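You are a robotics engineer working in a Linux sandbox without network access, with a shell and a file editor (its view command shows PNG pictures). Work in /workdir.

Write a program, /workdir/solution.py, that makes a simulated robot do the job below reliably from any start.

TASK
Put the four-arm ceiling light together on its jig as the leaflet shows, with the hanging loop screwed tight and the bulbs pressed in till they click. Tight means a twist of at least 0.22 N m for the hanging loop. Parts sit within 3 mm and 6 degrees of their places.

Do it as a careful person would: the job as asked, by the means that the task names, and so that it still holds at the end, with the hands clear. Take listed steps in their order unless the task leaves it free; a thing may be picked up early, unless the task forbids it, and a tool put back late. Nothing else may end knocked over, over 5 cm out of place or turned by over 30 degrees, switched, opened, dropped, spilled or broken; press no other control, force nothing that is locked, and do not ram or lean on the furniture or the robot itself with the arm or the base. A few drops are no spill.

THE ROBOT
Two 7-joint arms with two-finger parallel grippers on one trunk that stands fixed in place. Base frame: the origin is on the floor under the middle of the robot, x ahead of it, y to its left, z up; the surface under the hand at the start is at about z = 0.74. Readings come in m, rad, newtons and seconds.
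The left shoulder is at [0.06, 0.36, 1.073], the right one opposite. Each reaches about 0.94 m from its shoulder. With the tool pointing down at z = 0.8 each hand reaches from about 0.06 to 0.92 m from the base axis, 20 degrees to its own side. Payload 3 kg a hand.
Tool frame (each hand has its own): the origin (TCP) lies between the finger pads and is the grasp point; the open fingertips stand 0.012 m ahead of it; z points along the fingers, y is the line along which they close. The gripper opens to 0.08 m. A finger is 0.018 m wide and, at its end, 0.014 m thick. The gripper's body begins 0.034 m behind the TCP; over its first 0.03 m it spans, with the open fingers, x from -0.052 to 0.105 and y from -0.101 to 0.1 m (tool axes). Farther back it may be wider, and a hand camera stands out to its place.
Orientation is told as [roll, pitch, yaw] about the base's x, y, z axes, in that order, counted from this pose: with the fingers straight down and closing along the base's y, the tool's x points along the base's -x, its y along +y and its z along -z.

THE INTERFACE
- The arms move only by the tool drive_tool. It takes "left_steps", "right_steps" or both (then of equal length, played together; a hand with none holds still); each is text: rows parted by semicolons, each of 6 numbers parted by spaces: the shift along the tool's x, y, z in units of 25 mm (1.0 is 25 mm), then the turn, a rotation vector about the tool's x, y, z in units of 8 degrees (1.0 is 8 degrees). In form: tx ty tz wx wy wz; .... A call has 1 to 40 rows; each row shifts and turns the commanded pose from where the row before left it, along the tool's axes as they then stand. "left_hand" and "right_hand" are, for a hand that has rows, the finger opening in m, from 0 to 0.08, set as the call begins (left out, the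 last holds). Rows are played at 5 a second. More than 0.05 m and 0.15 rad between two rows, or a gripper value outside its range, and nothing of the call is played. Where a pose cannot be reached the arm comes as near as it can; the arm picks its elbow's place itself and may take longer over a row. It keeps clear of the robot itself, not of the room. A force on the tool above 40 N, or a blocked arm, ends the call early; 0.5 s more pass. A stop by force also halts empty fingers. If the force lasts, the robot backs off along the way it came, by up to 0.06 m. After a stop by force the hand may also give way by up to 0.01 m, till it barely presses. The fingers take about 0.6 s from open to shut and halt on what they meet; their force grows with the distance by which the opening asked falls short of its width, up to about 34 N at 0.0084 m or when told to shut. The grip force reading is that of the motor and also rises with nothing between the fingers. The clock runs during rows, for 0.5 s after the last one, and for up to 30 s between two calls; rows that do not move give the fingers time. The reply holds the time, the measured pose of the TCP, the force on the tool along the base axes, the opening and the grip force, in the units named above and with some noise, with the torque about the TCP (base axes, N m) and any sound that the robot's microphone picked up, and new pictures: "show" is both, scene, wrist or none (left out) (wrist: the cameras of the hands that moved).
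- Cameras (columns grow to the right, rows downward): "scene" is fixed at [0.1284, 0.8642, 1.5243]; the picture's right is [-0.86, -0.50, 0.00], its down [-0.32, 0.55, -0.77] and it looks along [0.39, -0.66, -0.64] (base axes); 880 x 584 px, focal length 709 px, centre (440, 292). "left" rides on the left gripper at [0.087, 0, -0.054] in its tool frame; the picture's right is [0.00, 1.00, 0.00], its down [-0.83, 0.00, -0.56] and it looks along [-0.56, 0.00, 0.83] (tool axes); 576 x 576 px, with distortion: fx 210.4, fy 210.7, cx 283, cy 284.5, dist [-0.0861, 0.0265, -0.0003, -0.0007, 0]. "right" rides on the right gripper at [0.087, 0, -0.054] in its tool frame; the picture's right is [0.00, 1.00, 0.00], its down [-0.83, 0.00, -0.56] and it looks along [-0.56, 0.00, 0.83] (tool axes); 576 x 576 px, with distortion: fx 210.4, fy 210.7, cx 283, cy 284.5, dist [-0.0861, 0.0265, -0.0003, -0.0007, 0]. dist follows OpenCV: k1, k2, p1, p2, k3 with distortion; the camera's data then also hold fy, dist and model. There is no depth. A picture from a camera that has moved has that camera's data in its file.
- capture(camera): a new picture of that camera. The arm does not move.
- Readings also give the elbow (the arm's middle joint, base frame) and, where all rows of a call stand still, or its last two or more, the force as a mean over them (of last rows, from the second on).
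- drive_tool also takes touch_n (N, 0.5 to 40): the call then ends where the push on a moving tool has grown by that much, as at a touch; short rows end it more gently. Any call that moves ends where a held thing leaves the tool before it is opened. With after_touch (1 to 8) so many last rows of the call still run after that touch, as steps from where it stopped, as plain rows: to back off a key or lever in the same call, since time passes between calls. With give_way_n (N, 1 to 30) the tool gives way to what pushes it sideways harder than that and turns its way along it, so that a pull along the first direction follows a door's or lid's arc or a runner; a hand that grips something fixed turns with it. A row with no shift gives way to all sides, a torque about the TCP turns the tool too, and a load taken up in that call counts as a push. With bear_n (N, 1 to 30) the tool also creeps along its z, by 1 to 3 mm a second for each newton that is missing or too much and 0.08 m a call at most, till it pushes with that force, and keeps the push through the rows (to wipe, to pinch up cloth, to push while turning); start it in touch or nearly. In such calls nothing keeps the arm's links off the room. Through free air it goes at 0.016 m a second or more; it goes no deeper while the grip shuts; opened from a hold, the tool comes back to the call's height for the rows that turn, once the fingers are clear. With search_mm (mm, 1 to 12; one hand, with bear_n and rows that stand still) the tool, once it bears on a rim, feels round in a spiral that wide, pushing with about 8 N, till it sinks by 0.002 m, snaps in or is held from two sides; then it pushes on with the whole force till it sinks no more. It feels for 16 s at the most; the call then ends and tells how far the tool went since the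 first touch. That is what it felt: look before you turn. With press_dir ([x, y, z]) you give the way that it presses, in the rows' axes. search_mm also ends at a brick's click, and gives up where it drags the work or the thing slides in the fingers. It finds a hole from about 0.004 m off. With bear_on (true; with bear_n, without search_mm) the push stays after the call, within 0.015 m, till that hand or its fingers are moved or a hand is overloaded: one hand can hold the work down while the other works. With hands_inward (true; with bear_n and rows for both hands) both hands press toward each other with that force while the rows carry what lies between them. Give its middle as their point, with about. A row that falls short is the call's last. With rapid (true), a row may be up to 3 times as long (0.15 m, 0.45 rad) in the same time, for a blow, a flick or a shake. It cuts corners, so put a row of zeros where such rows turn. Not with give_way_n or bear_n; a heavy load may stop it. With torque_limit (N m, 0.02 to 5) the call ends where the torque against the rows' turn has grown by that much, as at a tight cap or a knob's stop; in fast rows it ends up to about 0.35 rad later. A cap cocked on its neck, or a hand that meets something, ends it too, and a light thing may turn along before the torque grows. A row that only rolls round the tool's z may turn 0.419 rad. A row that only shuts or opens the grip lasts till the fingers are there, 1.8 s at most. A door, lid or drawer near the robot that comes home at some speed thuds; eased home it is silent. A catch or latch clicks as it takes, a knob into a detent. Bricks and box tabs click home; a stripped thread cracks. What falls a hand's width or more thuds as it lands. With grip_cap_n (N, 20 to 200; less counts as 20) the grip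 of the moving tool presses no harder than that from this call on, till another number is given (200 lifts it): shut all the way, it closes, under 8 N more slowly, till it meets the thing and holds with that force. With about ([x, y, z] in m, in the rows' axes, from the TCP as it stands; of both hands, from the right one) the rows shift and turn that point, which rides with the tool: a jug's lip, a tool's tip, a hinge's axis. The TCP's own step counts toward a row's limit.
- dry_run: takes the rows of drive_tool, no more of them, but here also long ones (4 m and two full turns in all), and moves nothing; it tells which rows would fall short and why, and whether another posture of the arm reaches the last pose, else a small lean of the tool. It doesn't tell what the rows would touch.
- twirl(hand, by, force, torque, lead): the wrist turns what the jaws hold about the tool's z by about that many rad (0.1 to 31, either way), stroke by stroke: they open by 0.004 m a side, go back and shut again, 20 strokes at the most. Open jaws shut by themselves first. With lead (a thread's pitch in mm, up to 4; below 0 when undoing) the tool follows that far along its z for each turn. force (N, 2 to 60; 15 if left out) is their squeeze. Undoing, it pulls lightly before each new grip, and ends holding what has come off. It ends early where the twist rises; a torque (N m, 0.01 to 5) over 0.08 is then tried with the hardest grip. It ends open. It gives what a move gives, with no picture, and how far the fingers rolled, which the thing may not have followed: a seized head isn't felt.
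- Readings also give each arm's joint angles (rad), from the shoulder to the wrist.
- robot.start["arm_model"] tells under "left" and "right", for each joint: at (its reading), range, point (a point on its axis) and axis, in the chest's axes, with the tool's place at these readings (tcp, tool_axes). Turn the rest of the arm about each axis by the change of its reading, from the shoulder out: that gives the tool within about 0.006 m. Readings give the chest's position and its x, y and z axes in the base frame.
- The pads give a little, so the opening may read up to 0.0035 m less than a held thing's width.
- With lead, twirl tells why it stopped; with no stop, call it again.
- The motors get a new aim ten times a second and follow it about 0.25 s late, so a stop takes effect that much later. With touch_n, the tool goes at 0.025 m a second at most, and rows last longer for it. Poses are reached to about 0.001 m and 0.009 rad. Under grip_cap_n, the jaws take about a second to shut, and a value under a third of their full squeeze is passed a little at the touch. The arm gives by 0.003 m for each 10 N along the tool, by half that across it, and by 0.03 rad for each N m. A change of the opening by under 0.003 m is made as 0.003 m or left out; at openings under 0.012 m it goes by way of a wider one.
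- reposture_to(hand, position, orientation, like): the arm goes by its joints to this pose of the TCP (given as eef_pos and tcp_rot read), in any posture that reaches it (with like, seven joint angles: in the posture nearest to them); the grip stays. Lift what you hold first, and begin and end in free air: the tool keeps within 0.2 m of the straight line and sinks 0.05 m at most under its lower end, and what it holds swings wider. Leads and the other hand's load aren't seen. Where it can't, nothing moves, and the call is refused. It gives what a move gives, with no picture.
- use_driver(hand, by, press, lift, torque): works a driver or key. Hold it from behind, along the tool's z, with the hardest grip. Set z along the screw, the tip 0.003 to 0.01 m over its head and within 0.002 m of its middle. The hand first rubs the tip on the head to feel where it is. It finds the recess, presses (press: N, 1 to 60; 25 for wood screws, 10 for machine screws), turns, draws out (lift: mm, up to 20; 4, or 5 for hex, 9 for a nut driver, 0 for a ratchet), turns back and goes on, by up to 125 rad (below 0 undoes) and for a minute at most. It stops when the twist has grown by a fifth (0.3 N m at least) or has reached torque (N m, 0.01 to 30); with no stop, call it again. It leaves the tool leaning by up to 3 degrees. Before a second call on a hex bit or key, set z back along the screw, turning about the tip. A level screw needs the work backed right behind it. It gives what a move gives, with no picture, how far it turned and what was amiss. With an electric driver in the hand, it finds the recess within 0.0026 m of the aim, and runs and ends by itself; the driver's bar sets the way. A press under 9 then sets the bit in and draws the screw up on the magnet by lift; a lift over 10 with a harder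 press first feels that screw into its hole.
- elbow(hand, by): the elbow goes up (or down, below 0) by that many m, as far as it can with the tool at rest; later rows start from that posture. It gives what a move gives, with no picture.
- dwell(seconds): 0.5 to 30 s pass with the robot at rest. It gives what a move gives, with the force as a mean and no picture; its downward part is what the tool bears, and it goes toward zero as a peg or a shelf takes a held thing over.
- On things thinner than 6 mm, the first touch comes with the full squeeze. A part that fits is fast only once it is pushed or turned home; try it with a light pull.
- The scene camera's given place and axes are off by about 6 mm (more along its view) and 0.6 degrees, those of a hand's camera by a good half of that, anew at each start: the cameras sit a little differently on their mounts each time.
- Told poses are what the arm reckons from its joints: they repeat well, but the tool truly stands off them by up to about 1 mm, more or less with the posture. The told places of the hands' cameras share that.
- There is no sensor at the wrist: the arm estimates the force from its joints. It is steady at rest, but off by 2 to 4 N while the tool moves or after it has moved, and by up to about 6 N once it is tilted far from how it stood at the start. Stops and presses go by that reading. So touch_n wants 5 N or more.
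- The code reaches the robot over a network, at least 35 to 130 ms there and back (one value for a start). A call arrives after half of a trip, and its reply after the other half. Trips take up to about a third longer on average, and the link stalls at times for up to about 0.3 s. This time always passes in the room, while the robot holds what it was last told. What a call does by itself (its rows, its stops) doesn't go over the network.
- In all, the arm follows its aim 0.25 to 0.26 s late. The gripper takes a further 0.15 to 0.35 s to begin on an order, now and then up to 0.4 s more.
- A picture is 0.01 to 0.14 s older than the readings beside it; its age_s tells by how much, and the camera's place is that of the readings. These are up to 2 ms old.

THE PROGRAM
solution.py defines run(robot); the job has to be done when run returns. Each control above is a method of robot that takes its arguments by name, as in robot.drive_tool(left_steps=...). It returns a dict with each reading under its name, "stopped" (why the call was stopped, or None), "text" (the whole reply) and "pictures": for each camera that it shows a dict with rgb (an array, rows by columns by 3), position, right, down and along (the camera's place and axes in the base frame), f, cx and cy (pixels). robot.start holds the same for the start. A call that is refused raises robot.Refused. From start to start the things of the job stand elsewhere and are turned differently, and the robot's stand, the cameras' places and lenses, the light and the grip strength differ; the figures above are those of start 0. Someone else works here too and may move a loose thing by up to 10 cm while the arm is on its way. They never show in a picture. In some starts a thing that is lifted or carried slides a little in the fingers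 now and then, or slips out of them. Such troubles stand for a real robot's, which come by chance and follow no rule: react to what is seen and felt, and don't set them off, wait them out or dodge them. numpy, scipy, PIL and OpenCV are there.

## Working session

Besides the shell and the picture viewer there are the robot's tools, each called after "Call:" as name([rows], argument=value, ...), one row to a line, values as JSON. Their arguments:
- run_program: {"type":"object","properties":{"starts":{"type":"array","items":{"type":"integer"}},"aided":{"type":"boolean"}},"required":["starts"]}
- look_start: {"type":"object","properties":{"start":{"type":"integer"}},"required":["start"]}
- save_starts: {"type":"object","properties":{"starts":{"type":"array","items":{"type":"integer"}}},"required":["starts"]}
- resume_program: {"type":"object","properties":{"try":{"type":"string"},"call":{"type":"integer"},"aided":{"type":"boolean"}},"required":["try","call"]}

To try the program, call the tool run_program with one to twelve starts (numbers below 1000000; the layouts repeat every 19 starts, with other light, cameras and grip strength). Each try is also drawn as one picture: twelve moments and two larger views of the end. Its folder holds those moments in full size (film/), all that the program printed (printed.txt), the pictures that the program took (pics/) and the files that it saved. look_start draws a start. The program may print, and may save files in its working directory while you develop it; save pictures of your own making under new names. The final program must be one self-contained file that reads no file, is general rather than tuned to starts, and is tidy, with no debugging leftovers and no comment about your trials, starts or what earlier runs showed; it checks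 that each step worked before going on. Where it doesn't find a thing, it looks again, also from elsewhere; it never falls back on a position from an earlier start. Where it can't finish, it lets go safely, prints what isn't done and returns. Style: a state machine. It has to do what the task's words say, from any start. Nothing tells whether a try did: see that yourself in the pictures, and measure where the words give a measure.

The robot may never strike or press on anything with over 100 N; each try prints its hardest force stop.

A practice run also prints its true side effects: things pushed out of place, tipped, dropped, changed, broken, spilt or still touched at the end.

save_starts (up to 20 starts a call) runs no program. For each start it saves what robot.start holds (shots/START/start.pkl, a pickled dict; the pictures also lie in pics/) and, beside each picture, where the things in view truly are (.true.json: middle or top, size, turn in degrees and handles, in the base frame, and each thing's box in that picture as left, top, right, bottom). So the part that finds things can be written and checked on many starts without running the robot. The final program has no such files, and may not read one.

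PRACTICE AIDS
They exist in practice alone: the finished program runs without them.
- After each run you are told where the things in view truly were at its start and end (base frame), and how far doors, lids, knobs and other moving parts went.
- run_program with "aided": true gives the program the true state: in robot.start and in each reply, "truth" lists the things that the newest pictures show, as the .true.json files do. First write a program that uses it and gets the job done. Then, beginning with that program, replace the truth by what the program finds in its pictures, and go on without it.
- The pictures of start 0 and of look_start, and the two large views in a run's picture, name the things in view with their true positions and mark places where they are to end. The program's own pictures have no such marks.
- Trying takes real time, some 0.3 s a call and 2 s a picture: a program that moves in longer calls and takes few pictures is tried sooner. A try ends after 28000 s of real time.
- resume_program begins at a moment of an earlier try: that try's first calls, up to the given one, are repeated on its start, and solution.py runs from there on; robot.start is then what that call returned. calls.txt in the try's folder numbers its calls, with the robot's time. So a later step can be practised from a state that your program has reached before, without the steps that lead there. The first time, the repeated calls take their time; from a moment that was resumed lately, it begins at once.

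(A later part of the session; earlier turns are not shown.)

View /workdir/dev/a.png

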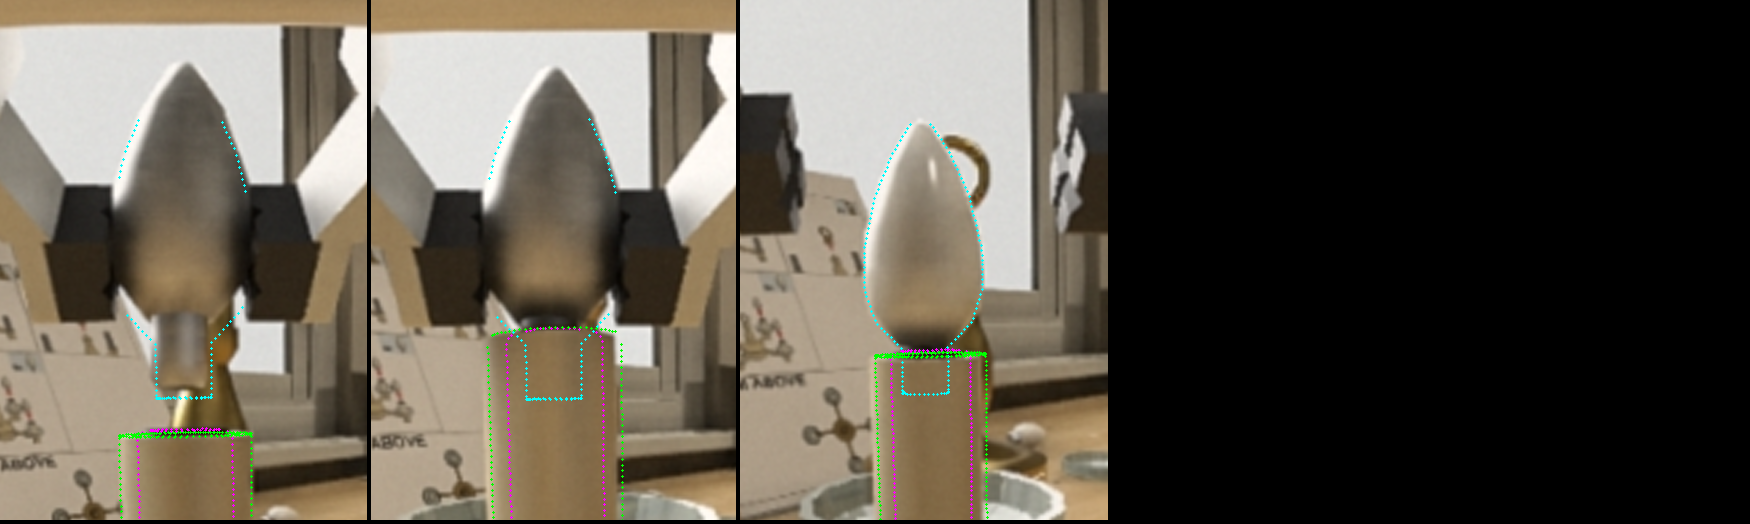

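```bash
cd /workdir; ls; wc -l src/*.py dev/*.py; cat src/a_head.py src/b_solids.py src/c_parts.py
```

```text
dev
pics
runs
shots
solution.py
src
start0
   91 src/a_head.py
  176 src/b_solids.py
   55 src/c_parts.py
  167 src/d_view.py
  114 src/e_fit.py
  115 src/g_hand.py
    8 dev/build.py
   28 dev/cam.py
  107 dev/dims.py
   46 dev/env.py
   34 dev/lib0.py
   11 dev/mont.py
   11 dev/t1.py
   13 dev/t10.py
    6 dev/t11.py
   17 dev/t12.py
    3 dev/t13.py
   75 dev/t2.py
   36 dev/t3.py
   33 dev/t4.py
    6 dev/t5.py
    6 dev/t6.py
   16 dev/t7.py
   12 dev/t8.py
    3 dev/t9.py
   13 dev/x1.py
   21 dev/x2.py
   18 dev/x3.py
   20 dev/x4.py
   14 dev/x5.py
   26 dev/x6.py
   17 dev/x7.py
   14 dev/x8.py
   10 dev/x9.py
   49 dev/xlib.py
 1391 total
"""Puts the four-arm ceiling light together on its jig.

Order of the leaflet: arms, column, hanging loop, dishes, candle tubes, bulbs.

The hand cameras are calibrated on the grain of the bench.  Parts are found by
their colour and then measured by fitting their outlines to the pictures, on
the bench and again in the fingers.  Every grasp and move is checked against
what was seen.  A state machine at the end of this file runs the job.

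Lengths are in metres, except in the drawings of the parts (millimetres).
A pose is a 4 x 4 matrix in the base frame.
"""
import math

import cv2
import numpy as np
from scipy import ndimage
from scipy.optimize import least_squares
from scipy.spatial import cKDTree
from scipy.spatial.transform import Rotation

MM = 0.001
DEG = math.pi / 180
BENCH = 0.74
X, Y, Z = np.eye(3)
SIDES = ("left", "right")


# ---------------------------------------------------------------- geometry

def unit(v):
    return v / np.maximum(np.linalg.norm(v, axis=-1, keepdims=True), 1e-12)


def turn(vector):
    """Rotation matrix of a rotation vector."""
    return cv2.Rodrigues(np.asarray(vector, float))[0]


def turn_vector(rotation):
    return Rotation.from_matrix(rotation).as_rotvec()


def pose(position=(0, 0, 0), rotation=np.eye(3)):
    matrix = np.eye(4)
    matrix[:3, :3] = rotation
    matrix[:3, 3] = position
    return matrix


def inverse(matrix):
    back = matrix[:3, :3].T
    return pose(-back @ matrix[:3, 3], back)


def apply(matrix, points):
    return points @ matrix[:3, :3].T + matrix[:3, 3]


def shifted(matrix, by):
    return pose(matrix[:3, 3] + by, matrix[:3, :3])


def turned_about(matrix, vector, pivot):
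    rotation = turn(vector)
    return pose(pivot + rotation @ (matrix[:3, 3] - pivot), rotation @ matrix[:3, :3])


def angle_between(a, b):
    return math.atan2(np.linalg.norm(np.cross(a, b)), np.dot(a, b))


def turn_onto(a, b):
    """The shortest rotation vector that takes direction a to direction b."""
    return unit(np.cross(a, b)) * angle_between(a, b)


def wrap(angle):
    return (angle + math.pi) % (2 * math.pi) - math.pi


def heading(v):
    return math.atan2(v[1], v[0])


def level(angle):
    return np.array([math.cos(angle), math.sin(angle), 0.0])


def tool_rotation(yaw=0.0, pitch=0.0, roll=0.0):
    return turn(Z * yaw) @ turn(Y * pitch) @ turn(X * roll) @ np.diag([-1.0, 1.0, -1.0])


# ------------------------------------------------------------------ solids

class Lathe:
    """A solid turned about z.  Its section is a list of (radius, height),
    counter-clockwise; a third entry marks a corner that shows as a line."""

    CELL = 0.2 * MM

    def __init__(self, colour, *section):
        self.colour = colour
        self.section = np.array([p[:2] for p in section]) * MM
        self.lines = self.section[[len(p) > 2 for p in section]]
        self.corner = np.array([0.0, self.section[:, 1].min() - 10 * MM])
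        self.size = np.ceil((self.section.max(0) + 10 * MM - self.corner) / self.CELL).astype(int)
        grid = np.stack(np.meshgrid(*map(np.arange, self.size), indexing="ij"), -1)
        grid = (grid + 0.5) * self.CELL + self.corner
        near = np.full(self.size, np.inf)
        inside = np.zeros(self.size, bool)
        for a, b in self.segments():
            along = np.clip((grid - a) @ (b - a) / np.dot(b - a, b - a), 0, 1)
            near = np.minimum(near, np.linalg.norm(grid - a - along[..., None] * (b - a), axis=-1))
            if a[1] != b[1]:
                crossing = a[0] + (grid[..., 1] - a[1]) * (b[0] - a[0]) / (b[1] - a[1])
                inside ^= ((a[1] > grid[..., 1]) != (b[1] > grid[..., 1])) & (grid[..., 0] < crossing)
        self.table = np.where(inside, -near, near)

    def segments(self):
        pairs = zip(self.section, np.roll(self.section, -1, 0))
        return [(a, b) for a, b in pairs if a[0] > 0 or b[0] > 0]

    def distance(self, p):
        r = np.hypot(p[..., 0], p[..., 1]) / self.CELL
        z = (p[..., 2] - self.corner[1]) / self.CELL
        i, j = np.minimum(r, self.size[0] - 1), np.clip(z, 0, self.size[1] - 1)
        return self.table[i.astype(int), j.astype(int)] + np.hypot(r - i, z - j) * self.CELL

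    def surface(self, step):
        rings = [circle(*p, step)[0] for a, b in self.segments() for p in spaced(a, b, step)]
        return np.vstack(rings)

    def edges(self, eye, step):
        found = [circle(r, z, step) for r, z in self.lines]
        reach, bearing = max(math.hypot(eye[0], eye[1]), 1e-6), heading(eye)
        for a, b in self.segments():
            out, up = unit(np.array([b[1] - a[1], a[0] - b[0]]))
            cosine = (a[0] - up * (eye[2] - a[1]) / out) / reach if out > 0.2 else 2
            if abs(cosine) < 1:
                for side in (-1, 1):
                    radial = level(bearing + side * math.acos(cosine))
                    found.append(line(a[0] * radial + a[1] * Z, b[0] * radial + b[1] * Z, step))
        return found


class Block:
    """A box between two corners, turned about z by yaw."""

    def __init__(self, colour, low, high, yaw=0.0):
        self.colour = colour
        self.rotation = turn(Z * yaw)
        self.middle = (np.array(low) + high) / 2 * MM
        self.half = (np.array(high) - low) / 2 * MM

    def distance(self, p):
        q = np.abs(p @ self.rotation - self.middle) - self.half
        return np.linalg.norm(np.maximum(q, 0), axis=-1) + np.minimum(q.max(-1), 0)

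    def surface(self, step):
        ticks = [np.linspace(-1, 1, math.ceil(2 * h / step) + 1) for h in self.half]
        grid = np.stack(np.meshgrid(*ticks), -1).reshape(-1, 3)
        return (grid[np.abs(grid).max(1) == 1] * self.half + self.middle) @ self.rotation.T

    def edges(self, eye, step):
        found = []
        for axis in range(3):
            for signs in ((1, 1), (1, -1), (-1, 1), (-1, -1)):
                ends = [np.insert(signs, axis, s) * self.half + self.middle for s in (-1, 1)]
                found.append(line(*(np.array(ends) @ self.rotation.T), step))
        return found


class Ring:
    """A round wire ring that stands in the x-z plane."""

    def __init__(self, colour, height, radius, wire):
        self.colour = colour
        self.middle, self.radius, self.wire = Z * height * MM, radius * MM, wire * MM

    def distance(self, p):
        q = p - self.middle
        return np.hypot(np.hypot(q[..., 0], q[..., 2]) - self.radius, q[..., 1]) - self.wire

    def spokes(self, step):
        return circle(self.radius, 0, step)[0][:, [0, 2, 1]] / self.radius

    def surface(self, step):
        out = self.spokes(step)
        return np.vstack([self.middle + out * (self.radius + self.wire * math.cos(a))
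                          + Y * self.wire * math.sin(a) for a in np.arange(6) * math.pi / 3])

    def edges(self, eye, step):
        out = self.spokes(step)
        core = self.middle + out * self.radius
        radial, axial = ((eye - core) * out).sum(1), eye[1]
        spread = np.arccos(np.clip(self.wire / np.hypot(radial, axial), -1, 1))
        found = []
        for side in (-1, 1):
            angle = (np.arctan2(axial, radial) + side * spread)[:, None]
            normal = out * np.cos(angle) + Y * np.sin(angle)
            points = core + normal * self.wire
            found.append((points, unit(np.cross(normal, eye - points))))
        return found


def spaced(a, b, step):
    count = max(1, round(np.linalg.norm(b - a) / step))
    return a + ((np.arange(count) + 0.5) / count)[:, None] * (b - a)


def line(a, b, step):
    points = spaced(a, b, step)
    return points, np.tile(unit(b - a), (len(points), 1))


def circle(radius, height, step):
    count = max(8, round(2 * math.pi * radius / step))
    a = np.arange(count) * 2 * math.pi / count
    return (np.c_[radius * np.cos(a), radius * np.sin(a), np.full(count, height)],
            np.c_[-np.sin(a), np.cos(a), np.zeros(count)])


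class Shape:
    """A union of solids, less the cuts."""

    def __init__(self, *solids, cuts=()):
        self.solids, self.cuts = solids, cuts
        patches = [solid.surface(3 * MM) for solid in solids]
        colours = np.concatenate([[s.colour] * len(p) for s, p in zip(solids, patches)])
        points = np.vstack(patches)
        outer = np.abs(self.distance(points)) < 0.3 * MM
        self.points, self.colours = points[outer], colours[outer]
        self.middle = (self.points.min(0) + self.points.max(0)) / 2
        self.radius = np.linalg.norm(self.points - self.middle, axis=1).max() + MM

    def distance(self, p):
        near = np.min([solid.distance(p) for solid in self.solids], 0)
        for cut in self.cuts:
            near = np.maximum(near, -cut.distance(p))
        return near

    def hides(self, points, eye, margin=-0.25 * MM):
        """Which of the points this shape hides from the eye (all in its own frame)."""
        ray = unit(eye - points)
        closest = ((self.middle - points) * ray).sum(1)
        miss = np.linalg.norm(points + closest[:, None] * ray - self.middle, axis=1)
        half = np.sqrt(np.maximum((self.radius + margin) ** 2 - miss ** 2, 0))
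        gone = np.maximum(closest - half, 0.5 * MM)
        end = np.minimum(closest + half, np.linalg.norm(eye - points, axis=1))
        hidden = np.zeros(len(points), bool)
        going = np.flatnonzero(gone < end)
        while len(going):
            clear = self.distance(points[going] + gone[going, None] * ray[going]) - margin
            hidden[going] = clear < 0
            gone[going] += np.maximum(clear, 1.2 * MM)
            going = going[(clear >= 0) & (gone[going] < end[going])]
        return hidden

    def outline(self, eye, step):
        """Points and directions of the lines that an eye sees of the shape."""
        found = [e for solid in (*self.solids, *self.cuts) for e in solid.edges(eye, step)]
        points, tangents = (np.vstack(column) for column in zip(*found))
        outer = np.abs(self.distance(points)) < 0.2 * MM
        points, tangents = points[outer], tangents[outer]
        seen = ~self.hides(points, eye)
        return points[seen], tangents[seen]


# --------------------------------------------------- drawings of the parts

LINE = "line"
QUARTERS = [k * math.pi / 2 for k in range(4)]

JIG = Shape(
    Lathe("brass", (0, 25), (38, 25), (38, 58.8, LINE), (3.9, 58.8), (3.9, 155.2, LINE), (0, 155.2)),
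    Lathe("wood", (0, 0), (46, 0), (46, 25, LINE), (0, 25)),
    *[Block("wood", (101, -14, -1), (129, 14, 35), a) for a in QUARTERS],
    *[Block("wood", (0, -14, -1), (105, 14, 9), a) for a in QUARTERS],
    cuts=[Block("brass", (13.9, -5.1, 48), (38, 5.1, 58.8), a) for a in QUARTERS]
    + [Block("brass", (14.2, -4.8, 48.3), (40, 4.8, 60), a) for a in QUARTERS])

ARM = Shape(
    Block("brass", (-100.5, -4.5, 13.2), (0, 4.5, 24.2)),
    Block("brass", (-100.5, -4.5, 0), (-88.6, 4.5, 14)),
    Lathe("brass", (0, 0), (10.7, 0, LINE), (6, 6), (8.8, 10), (8.8, 23), (12.9, 26), (12.9, 29, LINE), (0, 29)),
    Lathe("black", (0, 28), (8.45, 28), (8.45, 73.8), (7.3, 75), (6.1, 75, LINE), (5.4, 73.5), (5.4, 63), (0, 63)))

COLUMN = Shape(
    Lathe("brass", (4.4, 0), (38, 0), (38, 3, LINE), (14, 11), (8.5, 16), (11.5, 20), (15.8, 32), (16.8, 42),
          (12.5, 56), (8.2, 70), (12, 79), (12, 85, LINE), (4.4, 85, LINE)))

LOOP = Shape(
    Lathe("brass", (0, 12), (4.3, 12), (4.3, 0, LINE), (10.45, 0, LINE), (10.45, 13, LINE), (6.5, 18.8), (0, 18.8)),
    Ring("brass", 31.7, 13.5, 2.6))

DISH = Shape(
    Lathe("glass", (9.15, 0, LINE), (18, 0), (28.7, 6), (28.7, 14.3, LINE), (26, 14.3, LINE), (25.5, 8), (17, 4),
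          (9.15, 4, LINE)))

TUBE = Shape(Lathe("cream", (9.4, 0, LINE), (11.75, 0, LINE), (11.75, 41.2, LINE), (9.4, 41.2, LINE)))

BULB = Shape(
    Lathe("steel", (0, 0), (4.9, 0, LINE), (4.9, 11), (0, 11)),
    Lathe("white", (0, 10), (5.4, 10), (10.2, 15), (12.45, 22), (12.3, 30), (9.7, 41), (5.7, 50), (1.9, 56), (0, 56.5)))

SOCKET_RADIUS = 115 * MM    # from the rod to a socket of the finished light
POST_TOP = 35 * MM          # heights on the jig, over the bench
HUB_TOP = 59 * MM
ROD_TIP = 155 * MM
CUP_TOP = 29 * MM           # heights on an arm, over its foot
SOCKET_TOP = 75 * MM


FINGER = np.array([(12, 9, 0, 14.3), (-6, 9, 0, 14.5), (-7, 9, 7, 15), (-22, 10.3, 14, 26), (-35, 10.5, 13, 26.5)]) * MM


def finger_sections(opening):
    """Corners of the cross-sections of both fingers, tip first, in the tool frame."""
    return np.array([[[(front * half, side * (opening / 2 + y), z)
                       for front, y in ((1, inner), (1, outer), (-1, outer), (-1, inner))]
                      for z, half, inner, outer in FINGER] for side in (-1, 1)])
```

```bash
cd /workdir; cat src/d_view.py src/e_fit.py
```

```text
# ---------------------------------------------------------------- pictures

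def sigmoid(x):
    return 0.5 + 0.5 * np.tanh(0.5 * x)


def blur(image, sigma):
    return cv2.GaussianBlur(image, (0, 0), sigma)


def sample(image, uv, how=cv2.INTER_LINEAR):
    """The image at any array of (column, row) positions."""
    flat = uv.reshape(-1, 2).astype(np.float32)
    padded = np.zeros((len(flat) // 1024 + 1, 1024, 2), np.float32)
    padded.reshape(-1, 2)[:len(flat)] = flat
    values = cv2.remap(image, padded, None, how, borderMode=cv2.BORDER_CONSTANT)
    return values.reshape(-1, *image.shape[2:])[:len(flat)].reshape(*uv.shape[:-1], *image.shape[2:])


class View:
    """One picture of a hand camera, with the pose of the tool at that time."""

    def __init__(self, picture, tool, opening, mount):
        self.rgb = np.asarray(picture["rgb"], np.uint8)
        left, _, right = np.linalg.svd(np.array([picture[k] for k in ("right", "down", "along")]).T)
        self.told = pose(picture["position"], left @ right)
        self.focal = np.array([picture["f"], picture.get("fy", picture["f"])])
        self.centre = np.array([picture["cx"], picture["cy"]])
        self.lens = np.array(picture.get("dist", np.zeros(5)), float)
        self.tool, self.opening = tool, opening
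        self.remount(mount)

    def remount(self, mount):
        """Corrects the camera's told place by the calibration of its mount."""
        self.frame = self.told @ mount
        self.eye = self.frame[:3, 3]
        self.clear = self.past_the_hand()
        self.cached_colours = None

    def project(self, points):
        q = (points - self.eye.astype(points.dtype)) @ self.frame[:3, :3].astype(points.dtype)
        depth = np.maximum(q[..., 2], 1e-3)
        x, y = q[..., 0] / depth, q[..., 1] / depth
        k1, k2, p1, p2, k3 = self.lens.tolist()
        r2 = np.minimum(x * x + y * y, 6)
        gain = 1 + r2 * (k1 + r2 * (k2 + r2 * k3))
        u = x * gain + 2 * p1 * x * y + p2 * (r2 + 2 * x * x)
        v = y * gain + 2 * p2 * x * y + p1 * (r2 + 2 * y * y)
        return np.stack([u * float(self.focal[0]) + float(self.centre[0]),
                         v * float(self.focal[1]) + float(self.centre[1])], -1)

    def rays(self, uv):
        camera = np.array([[self.focal[0], 0, self.centre[0]], [0, self.focal[1], self.centre[1]], [0, 0, 1]])
        flat = cv2.undistortPointsIter(uv.reshape(-1, 1, 2).astype(float), camera, self.lens, None, None,
                                       (cv2.TERM_CRITERIA_COUNT, 25, 0))[:, 0]
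        return unit(np.c_[flat, np.ones(len(flat))] @ self.frame[:3, :3].T).reshape(*uv.shape[:-1], 3)

    def past_the_hand(self):
        """Mask of the pixels that the hand itself leaves free."""
        height, width = self.rgb.shape[:2]
        edge = self.project(apply(self.tool, np.array([[0.027, y, -0.031] for y in np.linspace(-0.1, 0.1, 21)])))
        hand = np.zeros((height, width), np.uint8)
        cv2.fillPoly(hand, [np.int32(np.vstack([edge, [[2 * width, 2 * height], [-width, 2 * height]]]))], 1)
        hand[:2], hand[:, :2], hand[:, -2:] = 1, 1, 1
        for finger in self.project(apply(self.tool, finger_sections(self.opening))):
            for corners in np.concatenate([finger[:-1], finger[1:]], 1):
                cv2.fillConvexPoly(hand, cv2.convexHull(np.int32(np.round(corners))), 1)
        return 1 - cv2.dilate(hand, np.ones((3, 3)))

    def shows(self, uv):
        return sample(self.clear, uv, cv2.INTER_NEAREST) > 0

    def against_bench(self):
        """Brightness, redness and yellowness of each pixel against the bare bench round it."""
        logs = np.log(blur(self.rgb.astype(np.float32), 0.7) + 6)
        red, green, blue = cv2.split(logs)
        tones = cv2.merge([(red + green) / 2, red - green, green - blue])
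        small = np.ascontiguousarray(tones[2::4, 2::4])
        rows, columns = np.mgrid[2:tones.shape[0]:4, 2:tones.shape[1]:4]
        ray = self.rays(np.stack([columns, rows], -1))
        spot = self.eye + ray * ((BENCH - self.eye[2]) / np.minimum(ray[..., 2], -1e-3))[..., None]
        over = (self.clear[2::4, 2::4] > 0) & (np.abs(spot[..., 0] - 0.62) < 0.34) & (np.abs(spot[..., 1]) < 0.7)
        wooden = over & (small[..., 1] + small[..., 2] > 0.3)
        known = small[wooden] if wooden.sum() > 50 else small.reshape(-1, 3)
        usual = np.median(known[known[:, 0] >= np.percentile(known[:, 0], 30)], 0)
        bench = np.broadcast_to(usual, small.shape)
        for _ in range(3):
            off = (small - bench) / np.float32([0.45, 0.05, 0.08])
            weight = np.exp(-0.5 * (off * off).sum(-1, keepdims=True)) * self.clear[2::4, 2::4, None]
            bench = (blur(small * weight, 7) + 0.02 * usual) / (blur(weight, 7)[..., None] + 0.02)
        return tones - cv2.resize(bench, tones.shape[1::-1])


def calibrate(views):
    """Where a hand camera truly sits on its mount, or None if the pictures do not tell.

    Specks of the bench must fall on the same spot in all views."""
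    told = np.array([view.told for view in views])

    def mount_of(x):
        return pose(x[:3], turn(x[3:]))

    def on_bench(x, which, rays):
        frames = (told @ mount_of(x))[which]
        down = np.einsum("nij,nj->ni", frames[:, :3, :3], rays)
        return frames[:, :2, 3] + down[:, :2] * ((BENCH - frames[:, 2, 3]) / down[:, 2])[:, None]

    def misfit(x):
        gaps = on_bench(x, first, rays) - on_bench(x, second, partners)
        return np.r_[gaps.ravel(), 0.03 * x] / MM

    x = np.zeros(6)
    for cell, reach in ((1.5 * MM, 18), (1.0 * MM, 4)):
        first, second, rays, partners = matched_specks(views, cell, reach)
        if len(first) < 40:
            return None
        for scale in (4, 1.2, 0.4):
            x = least_squares(misfit, x, loss="cauchy", f_scale=scale, x_scale=MM).x
        for view in views:
            view.remount(mount_of(x))
    return mount_of(x) if np.median(np.abs(misfit(x))) < 0.8 else None


def matched_specks(views, cell, reach, half=8):
    """Pairs of views, with their rays (camera axes) to the same speck of the bench."""
    grid = np.stack(np.meshgrid(np.arange(0.25, 1.0, cell), np.arange(-0.7, 0.7, cell), [BENCH], indexing="ij"), -1)
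    grid = grid[:, :, 0].astype(np.float32)
    maps = []
    for view in views:
        uv = view.project(grid)
        tones = sample(view.against_bench(), uv, cv2.INTER_CUBIC)
        soft = blur(tones, 2 * MM / cell)
        steep = np.hypot(grid[..., 0] - view.eye[0], grid[..., 1] - view.eye[1]) < 1.35 * (view.eye[2] - BENCH)
        bare = steep & view.shows(uv) & view.shows(uv + [0, 15])
        bare &= (soft[..., 0] > -0.6) & (np.abs(soft[..., 1]) < 0.06) & (np.abs(soft[..., 2]) < 0.14)
        grain = blur(tones[..., 0], 1.2 * MM / cell) - blur(tones[..., 0], 4 * MM / cell)
        maps.append((grain, cv2.erode(bare.astype(np.uint8), np.ones((2 * half + 5,) * 2))))
    pairs, span = [], half + reach
    for i, (grain, bare) in enumerate(maps):
        inner = np.pad(bare[span:-span, span:-span], span)
        specks = cv2.goodFeaturesToTrack(grain, 60, 0.02, 12, mask=inner, blockSize=7)
        for c, r in ([] if specks is None else specks[:, 0].astype(int)):
            patch = grain[r - half:r + half + 1, c - half:c + half + 1]
            for j, (other, other_bare) in enumerate(maps):
                if j == i or not other_bare[r, c]:
                    continue
                area = other[r - span:r + span + 1, c - span:c + span + 1]
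                peak = sharp_peak(cv2.matchTemplate(area, patch, cv2.TM_CCOEFF_NORMED))
                if peak is not None:
                    spots = grid[r, c], grid[r, c] + np.r_[(peak - reach) * cell, 0]
                    pairs.append((i, j, *[apply(inverse(views[k].frame), p) for k, p in zip((i, j), spots)]))
    return [np.array(column) for column in zip(*pairs)] if pairs else [[]] * 4


def sharp_peak(score):
    """Row and column, to a fraction, of a match that is good and sharp in both directions."""
    r, c = np.unravel_index(score.argmax(), score.shape)
    if score[r, c] < 0.75 or min(r, c) == 0 or max(r, c) == len(score) - 1:
        return None
    s = score[r - 1:r + 2, c - 1:c + 2].astype(float)
    cross = (s[2, 2] + s[0, 0] - s[2, 0] - s[0, 2]) / 4
    bend = -np.array([[s[2, 1] + s[0, 1] - 2 * s[1, 1], cross], [cross, s[1, 2] + s[1, 0] - 2 * s[1, 1]]])
    if np.linalg.eigvalsh(bend)[0] < 0.02:
        return None
    return np.linalg.solve(bend, [(s[2, 1] - s[0, 1]) / 2, (s[1, 2] - s[1, 0]) / 2]) + [r, c]


# ------------------------------------------------- measuring by the outline

def shifts(*vectors):
    """Ways in which a pose may be off: one row (shift, turn about the origin) for each."""
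    return [np.r_[v, 0, 0, 0] for v in vectors]


def turns(pivot, *vectors):
    return [np.r_[np.cross(pivot, v), v] for v in vectors]


def moved(matrix, twist):
    pivot = matrix[:3, 3]
    return shifted(turned_about(matrix, twist[3:], pivot), twist[:3] + np.cross(twist[3:], pivot))


class Outline:
    """The lines of a shape in some views, and the edges that the pictures have near them.

    For a carried shape the pose is told in the tool frame."""

    STEP = 0.25     # pixels between the samples across a line

    def __init__(self, shape, place, views, others=(), carried=False):
        self.sights = []
        for view in views:
            carrier = view.tool if carried else np.eye(4)
            frame = carrier @ place
            away = np.linalg.norm(apply(frame, shape.middle) - view.eye)
            points, tangents = shape.outline(apply(inverse(frame), view.eye), np.clip(away / 110, MM, 3 * MM))
            points, tangents = apply(frame, points), tangents @ frame[:3, :3].T
            seen = view.shows(view.project(points))
            for other, other_place in others:
                back = inverse(other_place)
                seen[seen] = ~other.hides(apply(back, points[seen]), apply(back, view.eye), 0.3 * MM)
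            if seen.any():
                points, uv = points[seen], view.project(points[seen])
                along = unit(view.project(points + tangents[seen] * 1e-4) - uv)
                across = along[:, ::-1] * [1, -1]
                gain = np.stack([((view.project(points + axis * 1e-5) - uv) * across).sum(1) / 1e-5
                                 for axis in carrier[:3, :3].T], 1)
                lever = np.c_[gain, np.cross(apply(inverse(carrier), points), gain)]
                self.sights.append((view, uv, along, across, lever))
        self.levers = np.vstack([np.zeros((0, 6))] + [sight[-1] for sight in self.sights])

    def edges(self, reach):
        """For each sample, the strength (0 to 1) of the edges at each offset, and their exact offsets."""
        ticks = np.arange(-round(reach / self.STEP) - 3, round(reach / self.STEP) + 4) * self.STEP
        strengths, offsets = [], []
        for view, uv, along, across, _ in self.sights:
            spots = uv[:, None] + ticks[:, None] * across[:, None]
            before, middle, after = (sample(view.rgb, spots + k * along[:, None], cv2.INTER_CUBIC).astype(np.float32)
                                     for k in (-0.9, 0, 0.9))
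            colour = (before + middle + after) / 3
            rise = np.linalg.norm(colour[:, 4:] - colour[:, :-4], axis=-1)
            slant = np.linalg.norm(after - before, axis=-1)[:, 3:-3] / 1.8
            faint = 4 + 0.07 * colour.mean(-1)[:, 3:-3]
            low, top, high = rise[:, :-2], rise[:, 1:-1], rise[:, 2:]
            peak = (top >= low) & (top > high) & view.shows(spots[:, 3:-3])
            strengths.append(peak * top ** 2 / (top ** 2 + faint ** 2 + 2 * slant ** 2))
            offsets.append(ticks[3:-3] + self.STEP * peak * 0.5 * (low - high) / np.minimum(low + high - 2 * top, -1e-6))
        return np.vstack(strengths), np.vstack(offsets)

    def best_match(self, ways):
        """The amounts of the given ways of moving that bring most lines onto edges."""
        slopes = self.levers @ ways.T
        reach = float(np.clip(2.2 * np.percentile(np.linalg.norm(slopes, axis=1), 90), 2, 24))
        strength, _ = self.edges(reach)
        rows, middle = np.arange(len(slopes)), strength.shape[1] // 2
        chance = np.random.default_rng(0)
        tries, scatter = np.zeros((1, len(ways))), 1.1
        for width in (max(reach / 6, 1.0), max(reach / 12, 0.8), 0.7, 0.6):
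            wide = cv2.GaussianBlur(strength.astype(np.float32), (0, 1), width / self.STEP) * width / self.STEP * 2.5
            wide = np.pad(np.minimum(wide, 1), ((0, 0), (1, 1)))
            tries = np.repeat(tries, 600 // len(tries), 0)
            tries = tries + scatter * chance.standard_normal(tries.shape)
            columns = np.clip(np.rint(tries @ slopes.T / self.STEP) + middle + 1, 0, wide.shape[1] - 1).astype(int)
            scores = wide[rows, columns].mean(1) - 0.006 * (tries ** 2).sum(1)
            tries, scatter = tries[np.argsort(-scores)[:12]], scatter * 0.35
        return tries[0]

    def nearest_edges(self, reach):
        strength, offset = self.edges(reach)
        chosen = np.arange(len(offset)), (strength * np.exp(-0.5 * (offset / (0.6 * reach)) ** 2)).argmax(1)
        return strength[chosen], offset[chosen]

    def support(self):
        """The share of the lines that lie on an edge."""
        if len(self.levers) < 12:
            return 0.0
        strength, offset = self.nearest_edges(1.5)
        return float(np.mean(strength * np.exp(-0.5 * (offset / 0.7) ** 2)))


def measure(shape, place, views, ways, others=(), carried=False):
    """Fits a pose to the pictures.  Returns it with the share of the outline that agrees."""
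    ways, gone = np.array(ways), np.zeros(len(ways))
    for reach in (None, 2.5, 1.5, 1.5):
        outline = Outline(shape, place, views, others, carried)
        if len(outline.levers) < 12:
            return place, 0.0
        if reach is None:
            step = outline.best_match(ways)
        else:
            slopes, step = outline.levers @ ways.T, np.zeros(len(ways))
            strength, offset = outline.nearest_edges(reach)
            for _ in range(6):
                weight = strength / (1 + ((offset - slopes @ step) / (0.3 * reach)) ** 2)
                step = np.linalg.solve(slopes.T @ (slopes * weight[:, None]) + 1.5 * np.eye(len(ways)),
                                       slopes.T @ (weight * offset) - 1.5 * gone)
        place, gone = moved(place, step @ ways), gone + step
    return place, Outline(shape, place, views, others, carried).support()
```

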